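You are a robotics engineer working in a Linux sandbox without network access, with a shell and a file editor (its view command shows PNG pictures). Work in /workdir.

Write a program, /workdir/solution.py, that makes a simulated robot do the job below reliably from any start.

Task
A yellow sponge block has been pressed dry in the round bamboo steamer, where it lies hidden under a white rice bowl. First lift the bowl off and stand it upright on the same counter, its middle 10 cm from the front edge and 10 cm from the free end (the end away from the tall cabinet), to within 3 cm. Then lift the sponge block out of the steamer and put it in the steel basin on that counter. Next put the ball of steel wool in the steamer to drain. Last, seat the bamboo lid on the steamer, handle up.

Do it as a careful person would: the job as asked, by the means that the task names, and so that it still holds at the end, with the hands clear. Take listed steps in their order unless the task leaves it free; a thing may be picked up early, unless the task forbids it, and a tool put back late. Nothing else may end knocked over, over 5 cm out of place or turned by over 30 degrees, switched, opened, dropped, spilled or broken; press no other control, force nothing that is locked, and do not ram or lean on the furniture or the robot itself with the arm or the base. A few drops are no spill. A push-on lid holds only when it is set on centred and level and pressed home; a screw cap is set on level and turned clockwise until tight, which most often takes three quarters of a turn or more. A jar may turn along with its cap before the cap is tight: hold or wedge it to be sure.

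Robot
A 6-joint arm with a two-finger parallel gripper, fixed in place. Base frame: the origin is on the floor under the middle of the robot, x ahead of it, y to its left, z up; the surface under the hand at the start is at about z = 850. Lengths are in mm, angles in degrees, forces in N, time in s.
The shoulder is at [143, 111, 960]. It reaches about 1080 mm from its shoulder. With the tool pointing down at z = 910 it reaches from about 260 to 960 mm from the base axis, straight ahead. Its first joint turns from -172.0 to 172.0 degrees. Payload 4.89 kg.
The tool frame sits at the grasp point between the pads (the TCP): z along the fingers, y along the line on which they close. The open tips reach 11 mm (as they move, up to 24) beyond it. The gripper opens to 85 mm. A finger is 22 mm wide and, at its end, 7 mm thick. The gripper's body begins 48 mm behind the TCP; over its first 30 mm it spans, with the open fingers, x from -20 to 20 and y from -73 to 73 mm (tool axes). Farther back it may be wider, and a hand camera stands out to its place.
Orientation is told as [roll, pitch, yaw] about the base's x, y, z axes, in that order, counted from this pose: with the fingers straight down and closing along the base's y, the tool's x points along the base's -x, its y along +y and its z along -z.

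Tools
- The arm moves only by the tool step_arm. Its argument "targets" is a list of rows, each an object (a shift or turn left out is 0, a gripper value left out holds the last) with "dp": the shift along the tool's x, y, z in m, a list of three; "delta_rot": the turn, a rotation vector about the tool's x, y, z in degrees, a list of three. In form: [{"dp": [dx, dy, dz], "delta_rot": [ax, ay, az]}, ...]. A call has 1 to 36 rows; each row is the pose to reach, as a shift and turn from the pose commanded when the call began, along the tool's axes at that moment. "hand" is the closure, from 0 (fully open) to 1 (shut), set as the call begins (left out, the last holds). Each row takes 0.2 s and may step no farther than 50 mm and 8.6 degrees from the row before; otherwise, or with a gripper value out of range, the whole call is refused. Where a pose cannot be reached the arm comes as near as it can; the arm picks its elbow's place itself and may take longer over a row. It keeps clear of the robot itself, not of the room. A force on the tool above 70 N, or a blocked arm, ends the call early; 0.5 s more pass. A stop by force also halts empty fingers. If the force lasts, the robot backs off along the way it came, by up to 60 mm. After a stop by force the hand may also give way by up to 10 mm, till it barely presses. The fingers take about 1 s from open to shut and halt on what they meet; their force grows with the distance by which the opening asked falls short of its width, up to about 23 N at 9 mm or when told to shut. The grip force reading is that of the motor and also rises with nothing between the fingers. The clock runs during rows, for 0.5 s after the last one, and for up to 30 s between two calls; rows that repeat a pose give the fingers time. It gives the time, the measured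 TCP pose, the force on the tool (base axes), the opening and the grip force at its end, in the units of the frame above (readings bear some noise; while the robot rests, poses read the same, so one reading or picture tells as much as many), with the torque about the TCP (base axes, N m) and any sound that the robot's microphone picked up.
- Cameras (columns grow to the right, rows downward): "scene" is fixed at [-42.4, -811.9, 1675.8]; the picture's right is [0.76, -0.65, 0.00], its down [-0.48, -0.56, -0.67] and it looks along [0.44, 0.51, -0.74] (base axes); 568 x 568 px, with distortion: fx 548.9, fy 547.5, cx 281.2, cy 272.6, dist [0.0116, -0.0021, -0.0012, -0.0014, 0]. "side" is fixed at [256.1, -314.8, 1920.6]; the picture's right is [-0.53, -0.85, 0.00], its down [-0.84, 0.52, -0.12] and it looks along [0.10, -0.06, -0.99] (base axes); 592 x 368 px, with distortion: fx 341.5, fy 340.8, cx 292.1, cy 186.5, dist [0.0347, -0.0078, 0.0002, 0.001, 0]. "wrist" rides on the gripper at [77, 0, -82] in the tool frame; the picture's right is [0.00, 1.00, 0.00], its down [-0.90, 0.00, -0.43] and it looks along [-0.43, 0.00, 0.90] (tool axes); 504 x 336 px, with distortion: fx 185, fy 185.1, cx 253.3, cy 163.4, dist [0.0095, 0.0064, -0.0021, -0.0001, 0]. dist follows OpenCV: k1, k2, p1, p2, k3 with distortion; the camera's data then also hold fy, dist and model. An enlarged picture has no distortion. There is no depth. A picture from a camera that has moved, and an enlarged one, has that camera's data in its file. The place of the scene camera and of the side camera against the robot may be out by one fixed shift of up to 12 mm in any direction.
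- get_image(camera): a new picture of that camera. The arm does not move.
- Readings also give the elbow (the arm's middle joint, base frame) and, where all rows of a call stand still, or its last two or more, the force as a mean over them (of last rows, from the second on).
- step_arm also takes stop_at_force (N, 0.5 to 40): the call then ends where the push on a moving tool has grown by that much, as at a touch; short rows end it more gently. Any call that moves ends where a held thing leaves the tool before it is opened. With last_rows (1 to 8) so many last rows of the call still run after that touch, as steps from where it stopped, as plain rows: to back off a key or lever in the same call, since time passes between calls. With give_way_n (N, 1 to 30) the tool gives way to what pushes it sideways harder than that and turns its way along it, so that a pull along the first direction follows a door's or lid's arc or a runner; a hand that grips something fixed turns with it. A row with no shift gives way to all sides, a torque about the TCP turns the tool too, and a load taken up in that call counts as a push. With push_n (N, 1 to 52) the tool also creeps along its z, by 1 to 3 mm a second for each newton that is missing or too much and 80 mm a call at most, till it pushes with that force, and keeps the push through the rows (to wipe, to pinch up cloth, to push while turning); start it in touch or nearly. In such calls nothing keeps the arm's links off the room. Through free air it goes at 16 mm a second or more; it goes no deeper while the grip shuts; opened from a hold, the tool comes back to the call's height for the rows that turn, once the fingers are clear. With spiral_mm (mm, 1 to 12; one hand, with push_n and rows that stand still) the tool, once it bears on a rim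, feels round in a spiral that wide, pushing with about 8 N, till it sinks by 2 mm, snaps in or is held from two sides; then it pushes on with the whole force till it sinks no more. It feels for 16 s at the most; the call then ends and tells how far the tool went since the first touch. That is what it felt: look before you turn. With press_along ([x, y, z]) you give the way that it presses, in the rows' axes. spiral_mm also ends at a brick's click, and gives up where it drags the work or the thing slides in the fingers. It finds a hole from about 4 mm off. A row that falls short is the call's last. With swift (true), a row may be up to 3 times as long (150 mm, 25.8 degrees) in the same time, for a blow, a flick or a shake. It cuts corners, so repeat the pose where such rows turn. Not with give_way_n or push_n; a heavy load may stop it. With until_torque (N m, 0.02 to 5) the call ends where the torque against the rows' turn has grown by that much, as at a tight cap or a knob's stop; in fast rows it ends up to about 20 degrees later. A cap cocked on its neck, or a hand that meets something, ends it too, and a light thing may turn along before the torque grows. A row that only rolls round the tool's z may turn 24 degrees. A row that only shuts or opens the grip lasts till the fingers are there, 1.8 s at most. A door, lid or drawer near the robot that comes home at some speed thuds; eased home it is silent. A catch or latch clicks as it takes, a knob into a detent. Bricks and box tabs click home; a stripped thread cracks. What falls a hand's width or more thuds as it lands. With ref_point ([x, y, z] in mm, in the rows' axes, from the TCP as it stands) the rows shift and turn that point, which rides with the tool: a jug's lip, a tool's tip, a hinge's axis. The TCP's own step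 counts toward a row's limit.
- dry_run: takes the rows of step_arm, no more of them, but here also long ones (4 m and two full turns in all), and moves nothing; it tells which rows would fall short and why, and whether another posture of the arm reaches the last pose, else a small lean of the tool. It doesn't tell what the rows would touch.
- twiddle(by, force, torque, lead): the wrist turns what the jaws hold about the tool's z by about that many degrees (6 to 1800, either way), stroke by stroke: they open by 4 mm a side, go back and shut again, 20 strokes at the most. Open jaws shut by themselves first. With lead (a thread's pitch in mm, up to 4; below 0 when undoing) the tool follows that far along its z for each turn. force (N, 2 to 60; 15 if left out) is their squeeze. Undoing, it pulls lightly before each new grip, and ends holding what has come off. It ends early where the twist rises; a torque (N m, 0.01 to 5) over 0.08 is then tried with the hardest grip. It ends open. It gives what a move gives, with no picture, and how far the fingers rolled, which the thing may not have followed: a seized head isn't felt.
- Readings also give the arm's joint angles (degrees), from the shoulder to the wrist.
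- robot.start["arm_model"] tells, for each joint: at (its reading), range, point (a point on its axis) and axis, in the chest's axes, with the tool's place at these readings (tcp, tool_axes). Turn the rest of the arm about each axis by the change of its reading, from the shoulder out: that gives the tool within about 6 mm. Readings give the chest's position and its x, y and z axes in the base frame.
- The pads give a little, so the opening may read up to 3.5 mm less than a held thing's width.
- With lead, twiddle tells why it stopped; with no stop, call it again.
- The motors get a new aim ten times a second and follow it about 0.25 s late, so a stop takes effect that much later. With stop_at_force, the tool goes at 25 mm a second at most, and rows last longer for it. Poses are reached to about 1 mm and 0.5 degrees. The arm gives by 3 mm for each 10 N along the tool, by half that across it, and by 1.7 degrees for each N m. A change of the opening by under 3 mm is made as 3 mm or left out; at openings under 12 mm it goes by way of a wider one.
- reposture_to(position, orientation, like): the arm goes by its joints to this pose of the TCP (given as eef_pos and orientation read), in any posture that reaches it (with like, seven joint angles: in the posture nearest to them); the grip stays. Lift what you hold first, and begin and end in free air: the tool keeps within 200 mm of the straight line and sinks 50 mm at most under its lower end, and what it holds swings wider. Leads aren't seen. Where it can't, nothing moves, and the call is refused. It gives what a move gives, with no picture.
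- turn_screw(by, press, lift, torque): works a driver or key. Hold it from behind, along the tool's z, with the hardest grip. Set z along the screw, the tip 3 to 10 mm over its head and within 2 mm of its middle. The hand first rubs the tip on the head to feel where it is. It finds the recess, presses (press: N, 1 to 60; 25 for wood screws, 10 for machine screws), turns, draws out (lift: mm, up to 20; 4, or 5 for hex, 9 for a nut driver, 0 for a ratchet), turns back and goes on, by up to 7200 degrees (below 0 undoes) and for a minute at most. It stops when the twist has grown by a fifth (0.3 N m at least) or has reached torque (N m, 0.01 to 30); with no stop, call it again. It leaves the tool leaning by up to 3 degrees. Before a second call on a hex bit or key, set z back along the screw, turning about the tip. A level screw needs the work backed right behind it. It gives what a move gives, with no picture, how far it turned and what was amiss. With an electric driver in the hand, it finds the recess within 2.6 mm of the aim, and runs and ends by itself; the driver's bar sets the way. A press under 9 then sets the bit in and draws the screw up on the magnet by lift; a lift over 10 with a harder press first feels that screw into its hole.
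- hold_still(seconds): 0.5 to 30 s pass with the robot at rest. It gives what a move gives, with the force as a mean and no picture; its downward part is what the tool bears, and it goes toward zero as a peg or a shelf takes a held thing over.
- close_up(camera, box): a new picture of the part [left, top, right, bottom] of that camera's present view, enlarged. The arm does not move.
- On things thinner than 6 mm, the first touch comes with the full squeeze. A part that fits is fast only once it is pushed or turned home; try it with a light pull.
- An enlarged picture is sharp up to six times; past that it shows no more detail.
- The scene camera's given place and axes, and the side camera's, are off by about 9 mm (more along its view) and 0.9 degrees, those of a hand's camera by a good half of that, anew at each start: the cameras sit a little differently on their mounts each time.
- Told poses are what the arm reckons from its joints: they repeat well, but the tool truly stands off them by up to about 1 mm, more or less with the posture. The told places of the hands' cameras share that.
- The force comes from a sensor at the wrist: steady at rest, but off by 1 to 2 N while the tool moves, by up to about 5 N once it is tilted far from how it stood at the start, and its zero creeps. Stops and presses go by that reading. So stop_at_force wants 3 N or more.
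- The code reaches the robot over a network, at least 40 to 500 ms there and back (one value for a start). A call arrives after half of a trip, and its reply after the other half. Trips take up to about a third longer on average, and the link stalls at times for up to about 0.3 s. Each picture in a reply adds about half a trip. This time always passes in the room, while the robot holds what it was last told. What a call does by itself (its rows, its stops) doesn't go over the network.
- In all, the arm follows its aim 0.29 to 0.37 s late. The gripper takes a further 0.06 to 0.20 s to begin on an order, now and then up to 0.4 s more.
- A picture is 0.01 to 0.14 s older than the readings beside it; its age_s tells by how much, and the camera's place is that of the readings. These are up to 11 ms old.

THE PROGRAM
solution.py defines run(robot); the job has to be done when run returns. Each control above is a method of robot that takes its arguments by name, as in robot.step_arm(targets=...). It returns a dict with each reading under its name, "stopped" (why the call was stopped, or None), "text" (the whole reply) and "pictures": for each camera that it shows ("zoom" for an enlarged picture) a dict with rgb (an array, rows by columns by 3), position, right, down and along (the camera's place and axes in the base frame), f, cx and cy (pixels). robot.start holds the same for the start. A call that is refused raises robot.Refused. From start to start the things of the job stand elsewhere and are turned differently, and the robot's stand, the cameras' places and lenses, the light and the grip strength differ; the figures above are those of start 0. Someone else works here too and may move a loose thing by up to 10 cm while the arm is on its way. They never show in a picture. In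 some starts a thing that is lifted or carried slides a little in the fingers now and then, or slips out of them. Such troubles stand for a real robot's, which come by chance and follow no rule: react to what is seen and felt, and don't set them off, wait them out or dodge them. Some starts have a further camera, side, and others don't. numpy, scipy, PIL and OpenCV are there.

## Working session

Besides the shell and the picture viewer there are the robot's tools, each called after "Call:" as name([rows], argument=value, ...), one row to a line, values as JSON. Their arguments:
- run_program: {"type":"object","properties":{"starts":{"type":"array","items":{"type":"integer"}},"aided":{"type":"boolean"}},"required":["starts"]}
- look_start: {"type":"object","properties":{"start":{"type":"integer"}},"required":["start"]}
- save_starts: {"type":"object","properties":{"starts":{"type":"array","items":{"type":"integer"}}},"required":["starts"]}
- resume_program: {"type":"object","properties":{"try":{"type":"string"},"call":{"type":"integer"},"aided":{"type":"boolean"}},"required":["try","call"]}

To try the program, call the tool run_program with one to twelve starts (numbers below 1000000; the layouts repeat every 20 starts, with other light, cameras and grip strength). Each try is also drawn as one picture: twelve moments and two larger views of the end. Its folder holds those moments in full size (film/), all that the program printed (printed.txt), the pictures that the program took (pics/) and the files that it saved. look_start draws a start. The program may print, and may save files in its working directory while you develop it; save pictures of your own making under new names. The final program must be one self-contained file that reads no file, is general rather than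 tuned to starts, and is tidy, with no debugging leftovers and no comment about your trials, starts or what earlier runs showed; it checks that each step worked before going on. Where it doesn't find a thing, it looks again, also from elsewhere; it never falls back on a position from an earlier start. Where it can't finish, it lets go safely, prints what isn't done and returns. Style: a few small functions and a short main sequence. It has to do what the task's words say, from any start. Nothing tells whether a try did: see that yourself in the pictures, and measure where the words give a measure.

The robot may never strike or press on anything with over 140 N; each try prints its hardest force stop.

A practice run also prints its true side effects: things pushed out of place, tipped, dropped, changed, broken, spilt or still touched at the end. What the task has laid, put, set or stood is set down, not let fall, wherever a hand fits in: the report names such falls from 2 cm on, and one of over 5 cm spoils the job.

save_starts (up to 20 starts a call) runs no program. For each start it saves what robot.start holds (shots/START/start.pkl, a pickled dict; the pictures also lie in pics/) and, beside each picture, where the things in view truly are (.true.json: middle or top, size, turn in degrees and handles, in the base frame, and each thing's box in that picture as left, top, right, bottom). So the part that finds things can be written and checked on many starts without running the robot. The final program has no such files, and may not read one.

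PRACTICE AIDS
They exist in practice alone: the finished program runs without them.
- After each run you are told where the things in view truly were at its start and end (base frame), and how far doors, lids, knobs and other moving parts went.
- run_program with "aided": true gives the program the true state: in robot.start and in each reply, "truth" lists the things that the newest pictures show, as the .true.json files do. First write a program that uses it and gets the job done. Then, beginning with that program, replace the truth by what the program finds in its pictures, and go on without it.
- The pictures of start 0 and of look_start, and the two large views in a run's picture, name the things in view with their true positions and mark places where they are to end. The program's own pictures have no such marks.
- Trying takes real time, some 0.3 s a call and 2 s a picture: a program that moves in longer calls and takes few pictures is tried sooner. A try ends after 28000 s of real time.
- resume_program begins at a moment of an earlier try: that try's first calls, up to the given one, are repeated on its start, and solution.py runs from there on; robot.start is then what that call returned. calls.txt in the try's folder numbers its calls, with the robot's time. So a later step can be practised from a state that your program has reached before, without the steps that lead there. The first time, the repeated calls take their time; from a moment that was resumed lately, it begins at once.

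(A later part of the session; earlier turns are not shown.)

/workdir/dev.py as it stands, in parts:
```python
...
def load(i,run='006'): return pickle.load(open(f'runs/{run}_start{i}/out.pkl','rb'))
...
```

View /workdir/pics/a.png

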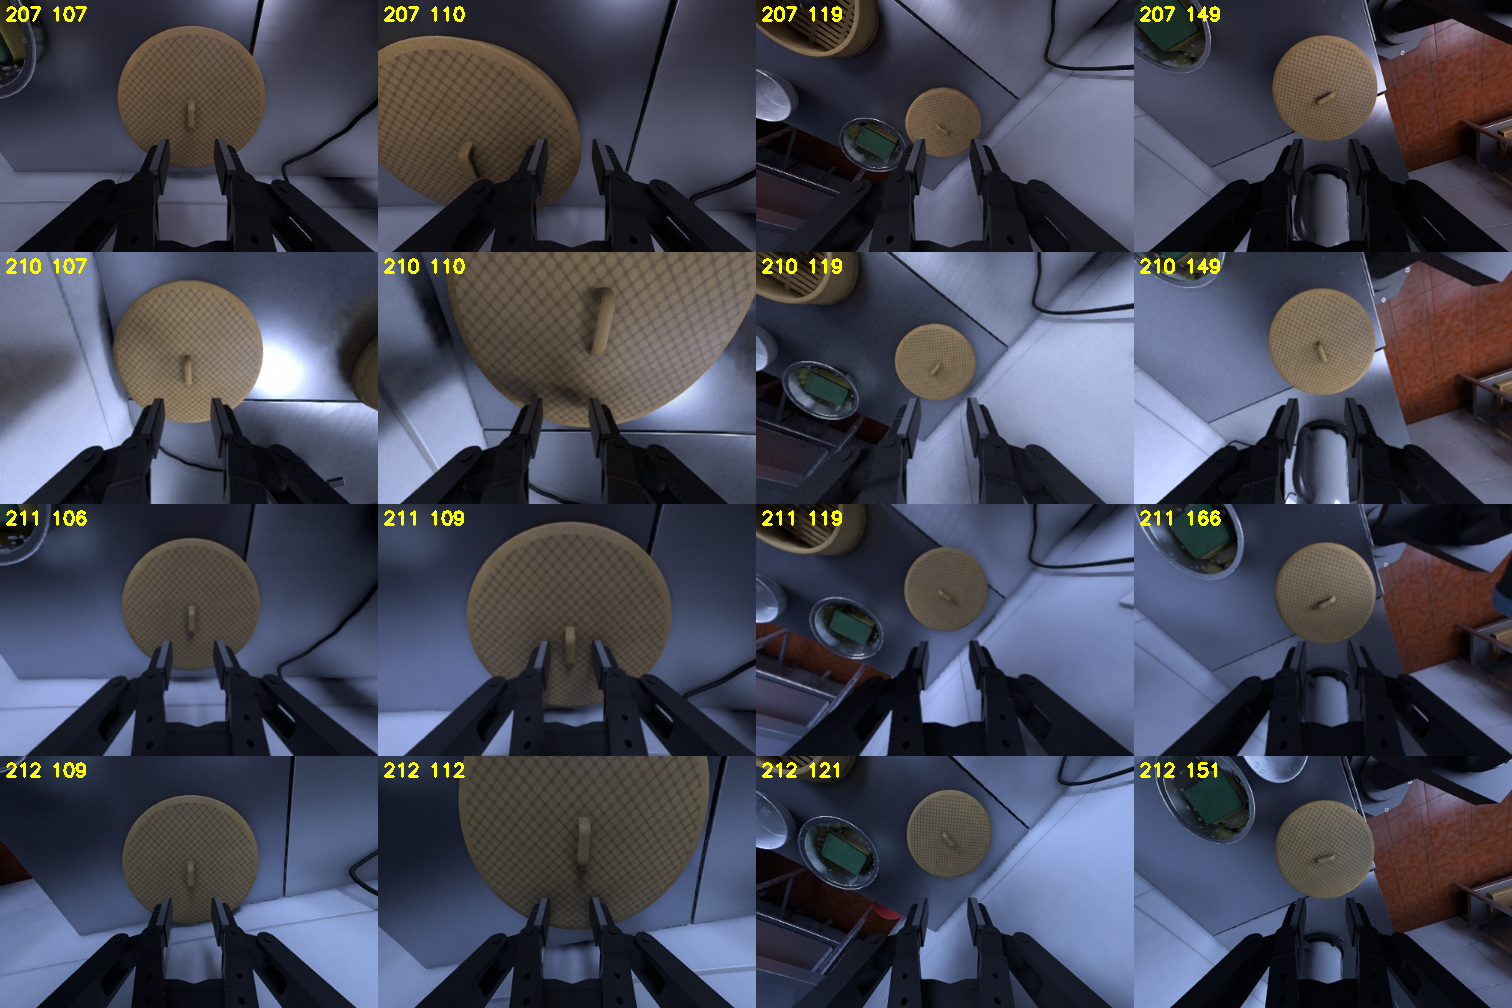

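View /workdir/runs/021_start211/film.png

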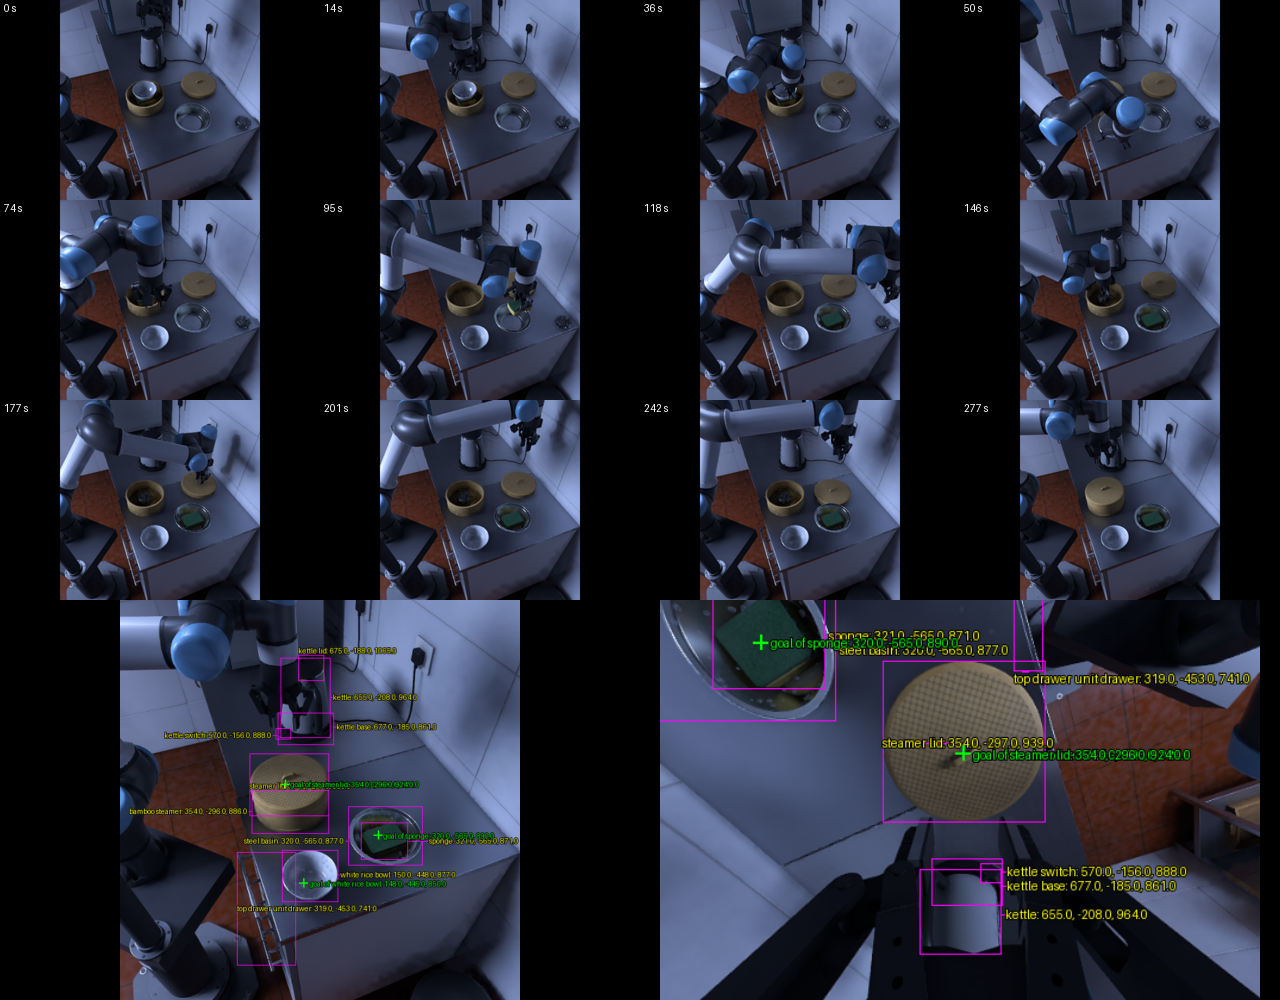

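Call:
run_program(starts=[316,317,318,319,320,321,322,323,334,327,328,326], aided=false)

```text
start 316: the program ran to its end; ended at 207 s after 103 calls; force stops 0; side effects: none; picture: runs/022_start316/film.png
truly, at the start (base frame, mm): white rice bowl middle [459.0, -388.0, 924.0], turned 135.0 degrees; top of the drawer unit top [476.0, -542.0, 850.0], turned 135.0 degrees; sponge middle [459.0, -388.0, 882.0]; steel basin middle [402.0, -641.0, 877.0], turned -147.0 degrees; steel scourer middle [576.0, -764.0, 865.0]; bamboo steamer middle [459.0, -388.0, 886.0], turned 135.0 degrees; steamer lid middle [685.0, -614.0, 876.0], turned 135.0 degrees
truly, at the end (base frame, mm): white rice bowl middle [259.0, -481.0, 877.0], turned 136.0 degrees; top of the drawer unit top [476.0, -542.0, 850.0], turned 135.0 degrees; sponge middle [402.0, -640.0, 870.0]; steel basin middle [402.0, -641.0, 877.0], turned -147.0 degrees; steel scourer middle [456.0, -384.0, 881.0]; bamboo steamer middle [459.0, -388.0, 886.0], turned 135.0 degrees; steamer lid middle [459.0, -388.0, 939.0], turned 136.0 degrees; kettle lid middle [781.0, -223.0, 1065.0], turned to -0.0 degrees (shut 0.0, open 82.0); kettle switch middle [676.0, -192.0, 888.0], turned to 0.0 degrees (shut 0.0, open 14.0); kettle middle [761.0, -243.0, 964.0], turned -135.0 degrees; top drawer unit drawer middle [425.0, -489.0, 741.0], slid to 0.0 (shut 0.0, open 495.0)
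truly, parts that move: kettle lid turns from 0 (shut) to 82 (open) degrees: -0 at the start, -0 to -0 on the way, -0 at the end; kettle switch turns from 0 (shut) to 14 (open) degrees: 0 at the start, 0 to 0 on the way, 0 at the end; top drawer unit drawer slides from 0 (shut) to 495 (open) mm: 0 at the start, 0 to 0 on the way, 0 at the end; second drawer unit drawer slides from 0 (shut) to 495 (open) mm: 0 at the start, 0 to 0 on the way, 0 at the end; third drawer unit drawer slides from 0 (shut) to 495 (open) mm: 0 at the start, 0 to 0 on the way, 0 at the end
All four steps are done.

start 317: the program ran to its end; ended at 274 s after 118 calls; force stops 0; side effects: none; picture: runs/022_start317/film.png
truly, at the start (base frame, mm): white rice bowl middle [409.0, -338.0, 924.0], turned 135.0 degrees; top of the drawer unit top [441.0, -507.0, 850.0], turned 135.0 degrees; sponge middle [409.0, -338.0, 882.0]; steel basin middle [354.0, -602.0, 877.0], turned 20.0 degrees; steel scourer middle [541.0, -749.0, 865.0]; bamboo steamer middle [409.0, -338.0, 886.0], turned 135.0 degrees; steamer lid middle [635.0, -564.0, 876.0], turned 135.0 degrees
truly, at the end (base frame, mm): white rice bowl middle [223.0, -443.0, 877.0], turned 142.0 degrees; top of the drawer unit top [441.0, -507.0, 850.0], turned 135.0 degrees; sponge middle [354.0, -602.0, 871.0]; steel basin middle [354.0, -602.0, 877.0], turned 20.0 degrees; steel scourer middle [403.0, -330.0, 881.0]; bamboo steamer middle [409.0, -338.0, 886.0], turned 135.0 degrees; steamer lid middle [409.0, -338.0, 939.0], turned 138.0 degrees; kettle lid middle [746.0, -188.0, 1065.0], turned to -0.0 degrees (shut 0.0, open 82.0); kettle switch middle [641.0, -156.0, 888.0], turned to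 0.0 degrees (shut 0.0, open 14.0); kettle middle [726.0, -208.0, 964.0], turned -135.0 degrees; top drawer unit drawer middle [390.0, -453.0, 741.0], slid to 0.0 (shut 0.0, open 495.0)
truly, parts that move: kettle lid turns from 0 (shut) to 82 (open) degrees: -0 at the start, -0 to -0 on the way, -0 at the end; kettle switch turns from 0 (shut) to 14 (open) degrees: 0 at the start, 0 to 0 on the way, 0 at the end; top drawer unit drawer slides from 0 (shut) to 495 (open) mm: 0 at the start, 0 to 0 on the way, 0 at the end; second drawer unit drawer slides from 0 (shut) to 495 (open) mm: 0 at the start, 0 to 0 on the way, 0 at the end; third drawer unit drawer slides from 0 (shut) to 495 (open) mm: 0 at the start, 0 to 0 on the way, 0 at the end
Trouble with the lid: stopped in row 8: the held thing left the tool; the commanded pose is now the measured one.
All four steps are done.

start 318: the program ran to its end; ended at 238 s after 102 calls; force stops 0; side effects: none; picture: runs/022_start318/film.png
truly, at the start (base frame, mm): white rice bowl middle [368.0, -297.0, 924.0], turned 135.0 degrees; top of the drawer unit top [441.0, -507.0, 850.0], turned 135.0 degrees; sponge middle [368.0, -297.0, 882.0]; steel basin middle [346.0, -544.0, 877.0], turned 135.0 degrees; steel scourer middle [476.0, -775.0, 865.0]; bamboo steamer middle [368.0, -297.0, 886.0], turned 135.0 degrees; steamer lid middle [638.0, -570.0, 876.0], turned -118.0 degrees
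truly, at the end (base frame, mm): white rice bowl middle [217.0, -441.0, 877.0], turned 137.0 degrees; top of the drawer unit top [441.0, -507.0, 850.0], turned 135.0 degrees; sponge middle [346.0, -545.0, 872.0]; steel basin middle [346.0, -544.0, 877.0], turned 135.0 degrees; steel scourer middle [367.0, -298.0, 881.0]; bamboo steamer middle [368.0, -297.0, 886.0], turned 135.0 degrees; steamer lid middle [366.0, -297.0, 939.0], turned -120.0 degrees; kettle switch middle [641.0, -156.0, 888.0], turned to 0.0 degrees (shut 0.0, open 14.0); kettle lid middle [746.0, -188.0, 1065.0], turned to -0.0 degrees (shut 0.0, open 82.0); top drawer unit drawer middle [390.0, -453.0, 741.0], slid to 0.0 (shut 0.0, open 495.0); kettle middle [726.0, -208.0, 964.0], turned -135.0 degrees
truly, parts that move: kettle switch turns from 0 (shut) to 14 (open) degrees: 0 at the start, 0 to 0 on the way, 0 at the end; top drawer unit drawer slides from 0 (shut) to 495 (open) mm: 0 at the start, 0 to 0 on the way, 0 at the end; kettle lid turns from 0 (shut) to 82 (open) degrees: -0 at the start, -0 to -0 on the way, -0 at the end; second drawer unit drawer slides from 0 (shut) to 495 (open) mm: 0 at the start, 0 to 0 on the way, 0 at the end; third drawer unit drawer slides from 0 (shut) to 495 (open) mm: 0 at the start, 0 to 0 on the way, 0 at the end
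All four steps are done.

start 319: the program ran to its end; ended at 250 s after 121 calls; force stops 0; side effects: none; picture: runs/022_start319/film.png
truly, at the start (base frame, mm): white rice bowl middle [378.0, -378.0, 924.0], turned 135.0 degrees; top of the drawer unit top [441.0, -578.0, 850.0], turned 135.0 degrees; sponge middle [378.0, -378.0, 882.0]; steel basin middle [339.0, -660.0, 877.0], turned 68.0 degrees; steel scourer middle [689.0, -709.0, 865.0]; bamboo steamer middle [378.0, -378.0, 886.0], turned 135.0 degrees; steamer lid middle [553.0, -537.0, 876.0], turned -54.0 degrees
truly, at the end (base frame, mm): white rice bowl middle [219.0, -517.0, 877.0], turned 135.0 degrees; top of the drawer unit top [441.0, -578.0, 850.0], turned 135.0 degrees; sponge middle [339.0, -661.0, 871.0]; steel basin middle [339.0, -660.0, 877.0], turned 68.0 degrees; steel scourer middle [369.0, -367.0, 881.0]; bamboo steamer middle [378.0, -378.0, 886.0], turned 135.0 degrees; steamer lid middle [377.0, -378.0, 939.0], turned -50.0 degrees; kettle switch middle [641.0, -227.0, 888.0], turned to 0.0 degrees (shut 0.0, open 14.0); kettle lid middle [746.0, -259.0, 1065.0], turned to -0.0 degrees (shut 0.0, open 82.0); top drawer unit drawer middle [390.0, -524.0, 741.0], slid to 0.0 (shut 0.0, open 495.0); kettle middle [726.0, -278.0, 964.0], turned -135.0 degrees
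truly, parts that move: kettle switch turns from 0 (shut) to 14 (open) degrees: 0 at the start, 0 to 0 on the way, 0 at the end; kettle lid turns from 0 (shut) to 82 (open) degrees: -0 at the start, -0 to -0 on the way, -0 at the end; top drawer unit drawer slides from 0 (shut) to 495 (open) mm: 0 at the start, 0 to 0 on the way, 0 at the end; second drawer unit drawer slides from 0 (shut) to 495 (open) mm: 0 at the start, 0 to 0 on the way, 0 at the end
Trouble with the lid: it is no longer between the fingers.
All four steps are done.

start 320: the program ran to its end; ended at 217 s after 102 calls; force stops 0; side effects: none; picture: runs/022_start320/film.png
truly, at the start (base frame, mm): white rice bowl middle [370.0, -281.0, 924.0], turned 135.0 degrees; top of the drawer unit top [441.0, -436.0, 850.0], turned 135.0 degrees; sponge middle [370.0, -281.0, 882.0]; steel basin middle [349.0, -528.0, 877.0], turned 135.0 degrees; steel scourer middle [495.0, -723.0, 865.0]; bamboo steamer middle [370.0, -281.0, 886.0], turned 135.0 degrees; steamer lid middle [612.0, -456.0, 876.0], turned 13.0 degrees
truly, at the end (base frame, mm): white rice bowl middle [221.0, -374.0, 877.0], turned 138.0 degrees; top of the drawer unit top [441.0, -436.0, 850.0], turned 135.0 degrees; sponge middle [349.0, -528.0, 871.0]; steel basin middle [349.0, -528.0, 877.0], turned 135.0 degrees; steel scourer middle [365.0, -276.0, 881.0]; bamboo steamer middle [370.0, -281.0, 886.0], turned 135.0 degrees; steamer lid middle [369.0, -280.0, 939.0], turned 14.0 degrees; top drawer unit drawer middle [390.0, -383.0, 741.0], slid to 0.0 (shut 0.0, open 495.0); kettle switch middle [641.0, -86.0, 888.0], turned to 0.0 degrees (shut 0.0, open 14.0); kettle lid middle [746.0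, -117.0, 1065.0], turned to -0.0 degrees (shut 0.0, open 82.0); kettle middle [726.0, -137.0, 964.0], turned -135.0 degrees
truly, parts that move: top drawer unit drawer slides from 0 (shut) to 495 (open) mm: 0 at the start, 0 to 0 on the way, 0 at the end; kettle switch turns from 0 (shut) to 14 (open) degrees: 0 at the start, 0 to 0 on the way, 0 at the end; kettle lid turns from 0 (shut) to 82 (open) degrees: -0 at the start, -0 to -0 on the way, -0 at the end; second drawer unit drawer slides from 0 (shut) to 495 (open) mm: 0 at the start, 0 to 0 on the way, 0 at the end
All four steps are done.

start 321: the program ran to its end; ended at 239 s after 102 calls; force stops 0; side effects: none; picture: runs/022_start321/film.png
truly, at the start (base frame, mm): white rice bowl middle [342.0, -379.0, 924.0], turned 135.0 degrees; top of the drawer unit top [405.0, -542.0, 850.0], turned 135.0 degrees; sponge middle [342.0, -379.0, 882.0]; steel basin middle [321.0, -626.0, 877.0], turned 135.0 degrees; steel scourer middle [427.0, -728.0, 865.0]; bamboo steamer middle [342.0, -379.0, 886.0], turned 135.0 degrees; steamer lid middle [593.0, -577.0, 876.0], turned -53.0 degrees
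truly, at the end (base frame, mm): white rice bowl middle [185.0, -484.0, 877.0], turned 137.0 degrees; top of the drawer unit top [405.0, -542.0, 850.0], turned 135.0 degrees; sponge middle [322.0, -626.0, 872.0]; steel basin middle [321.0, -627.0, 877.0], turned 135.0 degrees; steel scourer middle [342.0, -379.0, 881.0]; bamboo steamer middle [342.0, -379.0, 886.0], turned 135.0 degrees; steamer lid middle [341.0, -380.0, 939.0], turned -52.0 degrees; top drawer unit drawer middle [354.0, -489.0, 741.0], slid to 0.0 (shut 0.0, open 495.0); kettle switch middle [605.0, -192.0, 888.0], turned to 0.0 degrees (shut 0.0, open 14.0); kettle lid middle [711.0, -223.0, 1065.0], turned to -0.0 degrees (shut 0.0, open 82.0); kettle middle [691.0, -243.0, 964.0], turned -135.0 degrees
truly, parts that move: kettle lid turns from 0 (shut) to 82 (open) degrees: -0 at the start, -0 to -0 on the way, -0 at the end; top drawer unit drawer slides from 0 (shut) to 495 (open) mm: 0 at the start, 0 to 0 on the way, 0 at the end; kettle switch turns from 0 (shut) to 14 (open) degrees: 0 at the start, 0 to 0 on the way, 0 at the end; second drawer unit drawer slides from 0 (shut) to 495 (open) mm: 0 at the start, 0 to 0 on the way, 0 at the end; third drawer unit drawer slides from 0 (shut) to 495 (open) mm: 0 at the start, 0 to 0 on the way, 0 at the end
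All four steps are done.

start 322: the program ran to its end; ended at 291 s after 137 calls; force stops 0; side effects: none; picture: runs/022_start322/film.png
truly, at the start (base frame, mm): white rice bowl middle [381.0, -340.0, 924.0], turned 135.0 degrees; top of the drawer unit top [405.0, -542.0, 850.0], turned 135.0 degrees; sponge middle [381.0, -340.0, 882.0]; steel basin middle [330.0, -614.0, 877.0], turned 41.0 degrees; steel scourer middle [424.0, -739.0, 865.0]; bamboo steamer middle [381.0, -340.0, 886.0], turned 135.0 degrees; steamer lid middle [607.0, -566.0, 876.0], turned 135.0 degrees; kettle lid middle [711.0, -223.0, 1065.0], turned to -0.0 degrees (shut 0.0, open 82.0); kettle switch middle [605.0, -192.0, 888.0], turned to 0.0 degrees (shut 0.0, open 14.0); kettle middle [691.0, -243.0, 964.0], turned -135.0 degrees; kettle base middle [713.0, -221.0, 861.0], turned -135.0 degrees; top drawer unit drawer middle [354.0, -489.0, 741.0], slid to 0.0 (shut 0.0, open 495.0)
truly, at the end (base frame, mm): white rice bowl middle [185.0, -479.0, 877.0], turned 131.0 degrees; top of the drawer unit top [405.0, -542.0, 850.0], turned 135.0 degrees; sponge middle [330.0, -614.0, 872.0]; steel basin middle [330.0, -614.0, 877.0], turned 41.0 degrees; steel scourer middle [381.0, -340.0, 881.0]; bamboo steamer middle [381.0, -340.0, 886.0], turned 135.0 degrees; steamer lid middle [382.0, -340.0, 939.0], turned 136.0 degrees; kettle lid middle [711.0, -223.0, 1065.0], turned to -0.0 degrees (shut 0.0, open 82.0); kettle switch middle [605.0, -192.0, 888.0], turned to 0.0 degrees (shut 0.0, open 14.0); kettle middle [691.0, -243.0, 964.0], turned -135.0 degrees; top drawer unit drawer middle [354.0, -489.0, 741.0], slid to 0.0 (shut 0.0, open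 495.0); kettle base middle [713.0, -221.0, 861.0], turned -135.0 degrees
truly, parts that move: kettle lid turns from 0 (shut) to 82 (open) degrees: -0 at the start, -0 to -0 on the way, -0 at the end; kettle switch turns from 0 (shut) to 14 (open) degrees: 0 at the start, 0 to 0 on the way, 0 at the end; top drawer unit drawer slides from 0 (shut) to 495 (open) mm: 0 at the start, 0 to 0 on the way, 0 at the end; second drawer unit drawer slides from 0 (shut) to 495 (open) mm: 0 at the start, 0 to 0 on the way, 0 at the end
Trouble with the lid: it is no longer between the fingers.
Trouble with the lid: stopped in row 7: the held thing left the tool; the commanded pose is now the measured one.
All four steps are done.

start 323: the program ran to its end; ended at 206 s after 102 calls; force stops 0; side effects: none; picture: runs/022_start323/film.png
truly, at the start (base frame, mm): white rice bowl middle [381.0, -381.0, 924.0], turned 135.0 degrees; top of the drawer unit top [405.0, -542.0, 850.0], turned 135.0 degrees; sponge middle [381.0, -381.0, 882.0]; steel basin middle [332.0, -631.0, 877.0], turned -42.0 degrees; steel scourer middle [469.0, -738.0, 865.0]; bamboo steamer middle [381.0, -381.0, 886.0], turned 135.0 degrees; steamer lid middle [560.0, -542.0, 876.0], turned 36.0 degrees
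truly, at the end (base frame, mm): white rice bowl middle [185.0, -482.0, 877.0], turned 121.0 degrees; top of the drawer unit top [405.0, -542.0, 850.0], turned 135.0 degrees; sponge middle [333.0, -630.0, 872.0]; steel basin middle [332.0, -631.0, 877.0], turned -42.0 degrees; steel scourer middle [382.0, -382.0, 881.0]; bamboo steamer middle [381.0, -381.0, 886.0], turned 135.0 degrees; steamer lid middle [382.0, -382.0, 939.0], turned 38.0 degrees; kettle lid middle [711.0, -223.0, 1065.0], turned to -0.0 degrees (shut 0.0, open 82.0); kettle switch middle [605.0, -192.0, 888.0], turned to 0.0 degrees (shut 0.0, open 14.0); kettle middle [691.0, -243.0, 964.0], turned -135.0 degrees; top drawer unit drawer middle [354.0, -489.0, 741.0], slid to 0.0 (shut 0.0, open 495.0)
truly, parts that move: kettle lid turns from 0 (shut) to 82 (open) degrees: -0 at the start, -0 to -0 on the way, -0 at the end; kettle switch turns from 0 (shut) to 14 (open) degrees: 0 at the start, 0 to 0 on the way, 0 at the end; top drawer unit drawer slides from 0 (shut) to 495 (open) mm: 0 at the start, 0 to 0 on the way, 0 at the end; second drawer unit drawer slides from 0 (shut) to 495 (open) mm: 0 at the start, 0 to 0 on the way, 0 at the end; third drawer unit drawer slides from 0 (shut) to 495 (open) mm: 0 at the start, 0 to 0 on the way, 0 at the end
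All four steps are done.

start 334: the program ran to its end; ended at 207 s after 103 calls; force stops 0; side effects: none; picture: runs/022_start334/film.png
truly, at the start (base frame, mm): white rice bowl middle [451.0, -380.0, 924.0], turned 135.0 degrees; top of the drawer unit top [476.0, -542.0, 850.0], turned 135.0 degrees; sponge middle [451.0, -380.0, 882.0]; steel basin middle [430.0, -628.0, 877.0], turned 135.0 degrees; steel scourer middle [606.0, -784.0, 865.0]; bamboo steamer middle [451.0, -380.0, 886.0], turned 135.0 degrees; steamer lid middle [713.0, -600.0, 876.0], turned 43.0 degrees
truly, at the end (base frame, mm): white rice bowl middle [258.0, -480.0, 877.0], turned 136.0 degrees; top of the drawer unit top [476.0, -542.0, 850.0], turned 135.0 degrees; sponge middle [429.0, -629.0, 871.0]; steel basin middle [430.0, -628.0, 877.0], turned 135.0 degrees; steel scourer middle [444.0, -375.0, 881.0]; bamboo steamer middle [451.0, -380.0, 886.0], turned 135.0 degrees; steamer lid middle [451.0, -379.0, 939.0], turned 42.0 degrees; kettle lid middle [781.0, -223.0, 1065.0], turned to -0.0 degrees (shut 0.0, open 82.0); kettle switch middle [676.0, -192.0, 888.0], turned to 0.0 degrees (shut 0.0, open 14.0); kettle middle [761.0, -243.0, 964.0], turned -135.0 degrees; top drawer unit drawer middle [425.0, -489.0, 741.0], slid to 0.0 (shut 0.0, open 495.0)
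truly, parts that move: kettle lid turns from 0 (shut) to 82 (open) degrees: -0 at the start, -0 to -0 on the way, -0 at the end; kettle switch turns from 0 (shut) to 14 (open) degrees: 0 at the start, 0 to 0 on the way, 0 at the end; top drawer unit drawer slides from 0 (shut) to 495 (open) mm: 0 at the start, 0 to 0 on the way, 0 at the end; second drawer unit drawer slides from 0 (shut) to 495 (open) mm: 0 at the start, 0 to 0 on the way, 0 at the end; third drawer unit drawer slides from 0 (shut) to 495 (open) mm: 0 at the start, 0 to 0 on the way, 0 at the end
All four steps are done.

start 327: the program ran to its end; ended at 245 s after 103 calls; force stops 0; side effects: none; picture: runs/022_start327/film.png
truly, at the start (base frame, mm): white rice bowl middle [424.0, -368.0, 924.0], turned 135.0 degrees; top of the drawer unit top [441.0, -578.0, 850.0], turned 135.0 degrees; sponge middle [424.0, -368.0, 882.0]; steel basin middle [407.0, -687.0, 877.0], turned 42.0 degrees; steel scourer middle [482.0, -851.0, 865.0]; bamboo steamer middle [424.0, -368.0, 886.0], turned 135.0 degrees; steamer lid middle [650.0, -595.0, 876.0], turned 135.0 degrees
truly, at the end (base frame, mm): white rice bowl middle [220.0, -517.0, 877.0], turned 136.0 degrees; top of the drawer unit top [441.0, -578.0, 850.0], turned 135.0 degrees; sponge middle [407.0, -688.0, 872.0]; steel basin middle [407.0, -687.0, 877.0], turned 42.0 degrees; steel scourer middle [418.0, -364.0, 881.0]; bamboo steamer middle [424.0, -368.0, 886.0], turned 135.0 degrees; steamer lid middle [424.0, -368.0, 939.0], turned 136.0 degrees; kettle lid middle [746.0, -259.0, 1065.0], turned to -0.0 degrees (shut 0.0, open 82.0); kettle switch middle [641.0, -227.0, 888.0], turned to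 0.0 degrees (shut 0.0, open 14.0); kettle middle [726.0, -278.0, 964.0], turned -135.0 degrees; top drawer unit drawer middle [390.0, -524.0, 741.0], slid to 0.0 (shut 0.0, open 495.0); kettle base middle [748.0, -256.0, 861.0], turned -135.0 degrees
truly, parts that move: kettle lid turns from 0 (shut) to 82 (open) degrees: -0 at the start, -0 to -0 on the way, -0 at the end; kettle switch turns from 0 (shut) to 14 (open) degrees: 0 at the start, 0 to 0 on the way, 0 at the end; top drawer unit drawer slides from 0 (shut) to 495 (open) mm: 0 at the start, 0 to 0 on the way, 0 at the end; second drawer unit drawer slides from 0 (shut) to 495 (open) mm: 0 at the start, 0 to 0 on the way, 0 at the end; third drawer unit drawer slides from 0 (shut) to 495 (open) mm: 0 at the start, 0 to 0 on the way, 0 at the end
All four steps are done.

start 328: the program ran to its end; ended at 248 s after 102 calls; force stops 0; side effects: none; picture: runs/022_start328/film.png
truly, at the start (base frame, mm): white rice bowl middle [411.0, -310.0, 924.0], turned 135.0 degrees; top of the drawer unit top [441.0, -507.0, 850.0], turned 135.0 degrees; sponge middle [411.0, -310.0, 882.0]; steel basin middle [401.0, -629.0, 877.0], turned -72.0 degrees; steel scourer middle [598.0, -733.0, 865.0]; bamboo steamer middle [411.0, -310.0, 886.0], turned 135.0 degrees; steamer lid middle [606.0, -476.0, 876.0], turned 132.0 degrees; top drawer unit drawer middle [390.0, -453.0, 741.0], slid to 0.0 (shut 0.0, open 495.0)
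truly, at the end (base frame, mm): white rice bowl middle [221.0, -444.0, 877.0], turned 121.0 degrees; top of the drawer unit top [441.0, -507.0, 850.0], turned 135.0 degrees; sponge middle [400.0, -629.0, 871.0]; steel basin middle [401.0, -629.0, 877.0], turned -72.0 degrees; steel scourer middle [402.0, -304.0, 881.0]; bamboo steamer middle [411.0, -310.0, 886.0], turned 135.0 degrees; steamer lid middle [411.0, -310.0, 939.0], turned 134.0 degrees; kettle lid middle [746.0, -188.0, 1065.0], turned to -0.0 degrees (shut 0.0, open 82.0); kettle switch middle [641.0, -156.0, 888.0], turned to 0.0 degrees (shut 0.0, open 14.0); kettle middle [726.0, -208.0, 964.0], turned -135.0 degrees; top drawer unit drawer middle [390.0, -453.0, 741.0], slid to 0.0 (shut 0.0, open 495.0)
truly, parts that move: top drawer unit drawer slides from 0 (shut) to 495 (open) mm: 0 at the start, 0 to 0 on the way, 0 at the end; kettle lid turns from 0 (shut) to 82 (open) degrees: -0 at the start, -0 to -0 on the way, -0 at the end; kettle switch turns from 0 (shut) to 14 (open) degrees: 0 at the start, 0 to 0 on the way, 0 at the end; second drawer unit drawer slides from 0 (shut) to 495 (open) mm: 0 at the start, 0 to 0 on the way, 0 at the end; third drawer unit drawer slides from 0 (shut) to 495 (open) mm: 0 at the start, 0 to 0 on the way, 0 at the end
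All four steps are done.

start 326: the program ran to its end; ended at 285 s after 121 calls; force stops 0; side effects: none; picture: runs/022_start326/film.png
truly, at the start (base frame, mm): white rice bowl middle [426.0, -355.0, 924.0], turned 135.0 degrees; top of the drawer unit top [441.0, -507.0, 850.0], turned 135.0 degrees; sponge middle [426.0, -355.0, 882.0]; steel basin middle [387.0, -662.0, 877.0], turned 48.0 degrees; steel scourer middle [566.0, -714.0, 865.0]; bamboo steamer middle [426.0, -355.0, 886.0], turned 135.0 degrees; steamer lid middle [652.0, -581.0, 876.0], turned 135.0 degrees
truly, at the end (base frame, mm): white rice bowl middle [220.0, -448.0, 877.0], turned 136.0 degrees; top of the drawer unit top [441.0, -507.0, 850.0], turned 135.0 degrees; sponge middle [388.0, -662.0, 871.0]; steel basin middle [387.0, -662.0, 877.0], turned 48.0 degrees; steel scourer middle [423.0, -350.0, 881.0]; bamboo steamer middle [426.0, -355.0, 886.0], turned 135.0 degrees; steamer lid middle [425.0, -356.0, 939.0], turned 138.0 degrees; kettle lid middle [746.0, -188.0, 1065.0], turned to -0.0 degrees (shut 0.0, open 82.0); kettle switch middle [641.0, -156.0, 888.0], turned to 0.0 degrees (shut 0.0, open 14.0); kettle middle [726.0, -208.0, 964.0], turned -135.0 degrees; top drawer unit drawer middle [390.0, -453.0, 741.0], slid to 0.0 (shut 0.0, open 495.0)
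truly, parts that move: kettle lid turns from 0 (shut) to 82 (open) degrees: -0 at the start, -0 to -0 on the way, -0 at the end; kettle switch turns from 0 (shut) to 14 (open) degrees: 0 at the start, 0 to 0 on the way, 0 at the end; top drawer unit drawer slides from 0 (shut) to 495 (open) mm: 0 at the start, 0 to 0 on the way, 0 at the end; second drawer unit drawer slides from 0 (shut) to 495 (open) mm: 0 at the start, 0 to 0 on the way, 0 at the end; third drawer unit drawer slides from 0 (shut) to 495 (open) mm: 0 at the start, 0 to 0 on the way, 0 at the end
Trouble with the lid: it is no longer between the fingers.
All four steps are done.
```

```bash
cd /workdir && cmp solution.py runs/022_start326/solution.py && cmp solution.py runs/021_start204/solution.py && echo same; python - <<'E'
import glob,cv2,json,numpy as np
rows=[]
for s in ('021_start211','022_start317','022_start319','022_start322','022_start326'):
    f=sorted(glob.glob(f'/workdir/runs/{s}/pics/*wrist.png'))
    z=[json.load(open(x[:-3]+'json'))['position'][2] for x in f]
    low=[i for i in range(25,len(f)-1) if 985<z[i]<1010 and z[i-1]<1085]
    pick=[f[i] for i in low][:3]
    ims=[cv2.resize(cv2.imread(x),(336,224)) for x in pick]
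    while len(ims)<3: ims.append(np.zeros((224,336,3),np.uint8))
    ims.append(cv2.resize(cv2.imread(f[-1]),(336,224)))
    cv2.putText(ims[0],s[-3:],(5,20),0,0.6,(0,255,255),2)
    rows.append(np.hstack(ims))
cv2.imwrite('/workdir/pics/a.png',np.vstack(rows))
E
```

```text
same
```

View /workdir/pics/a.png

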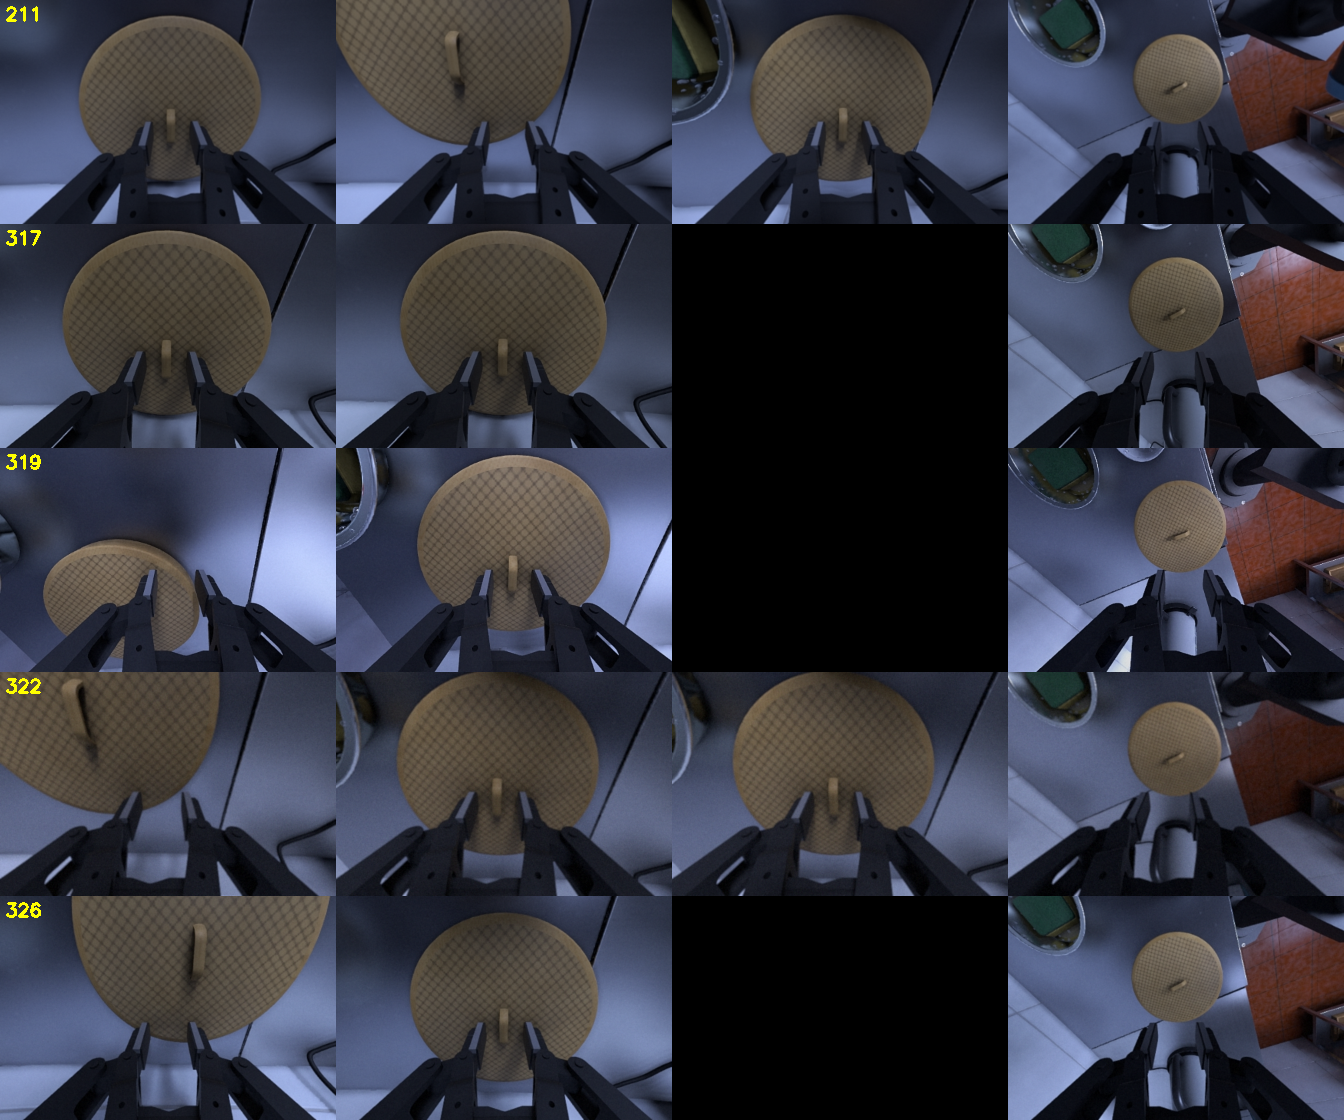

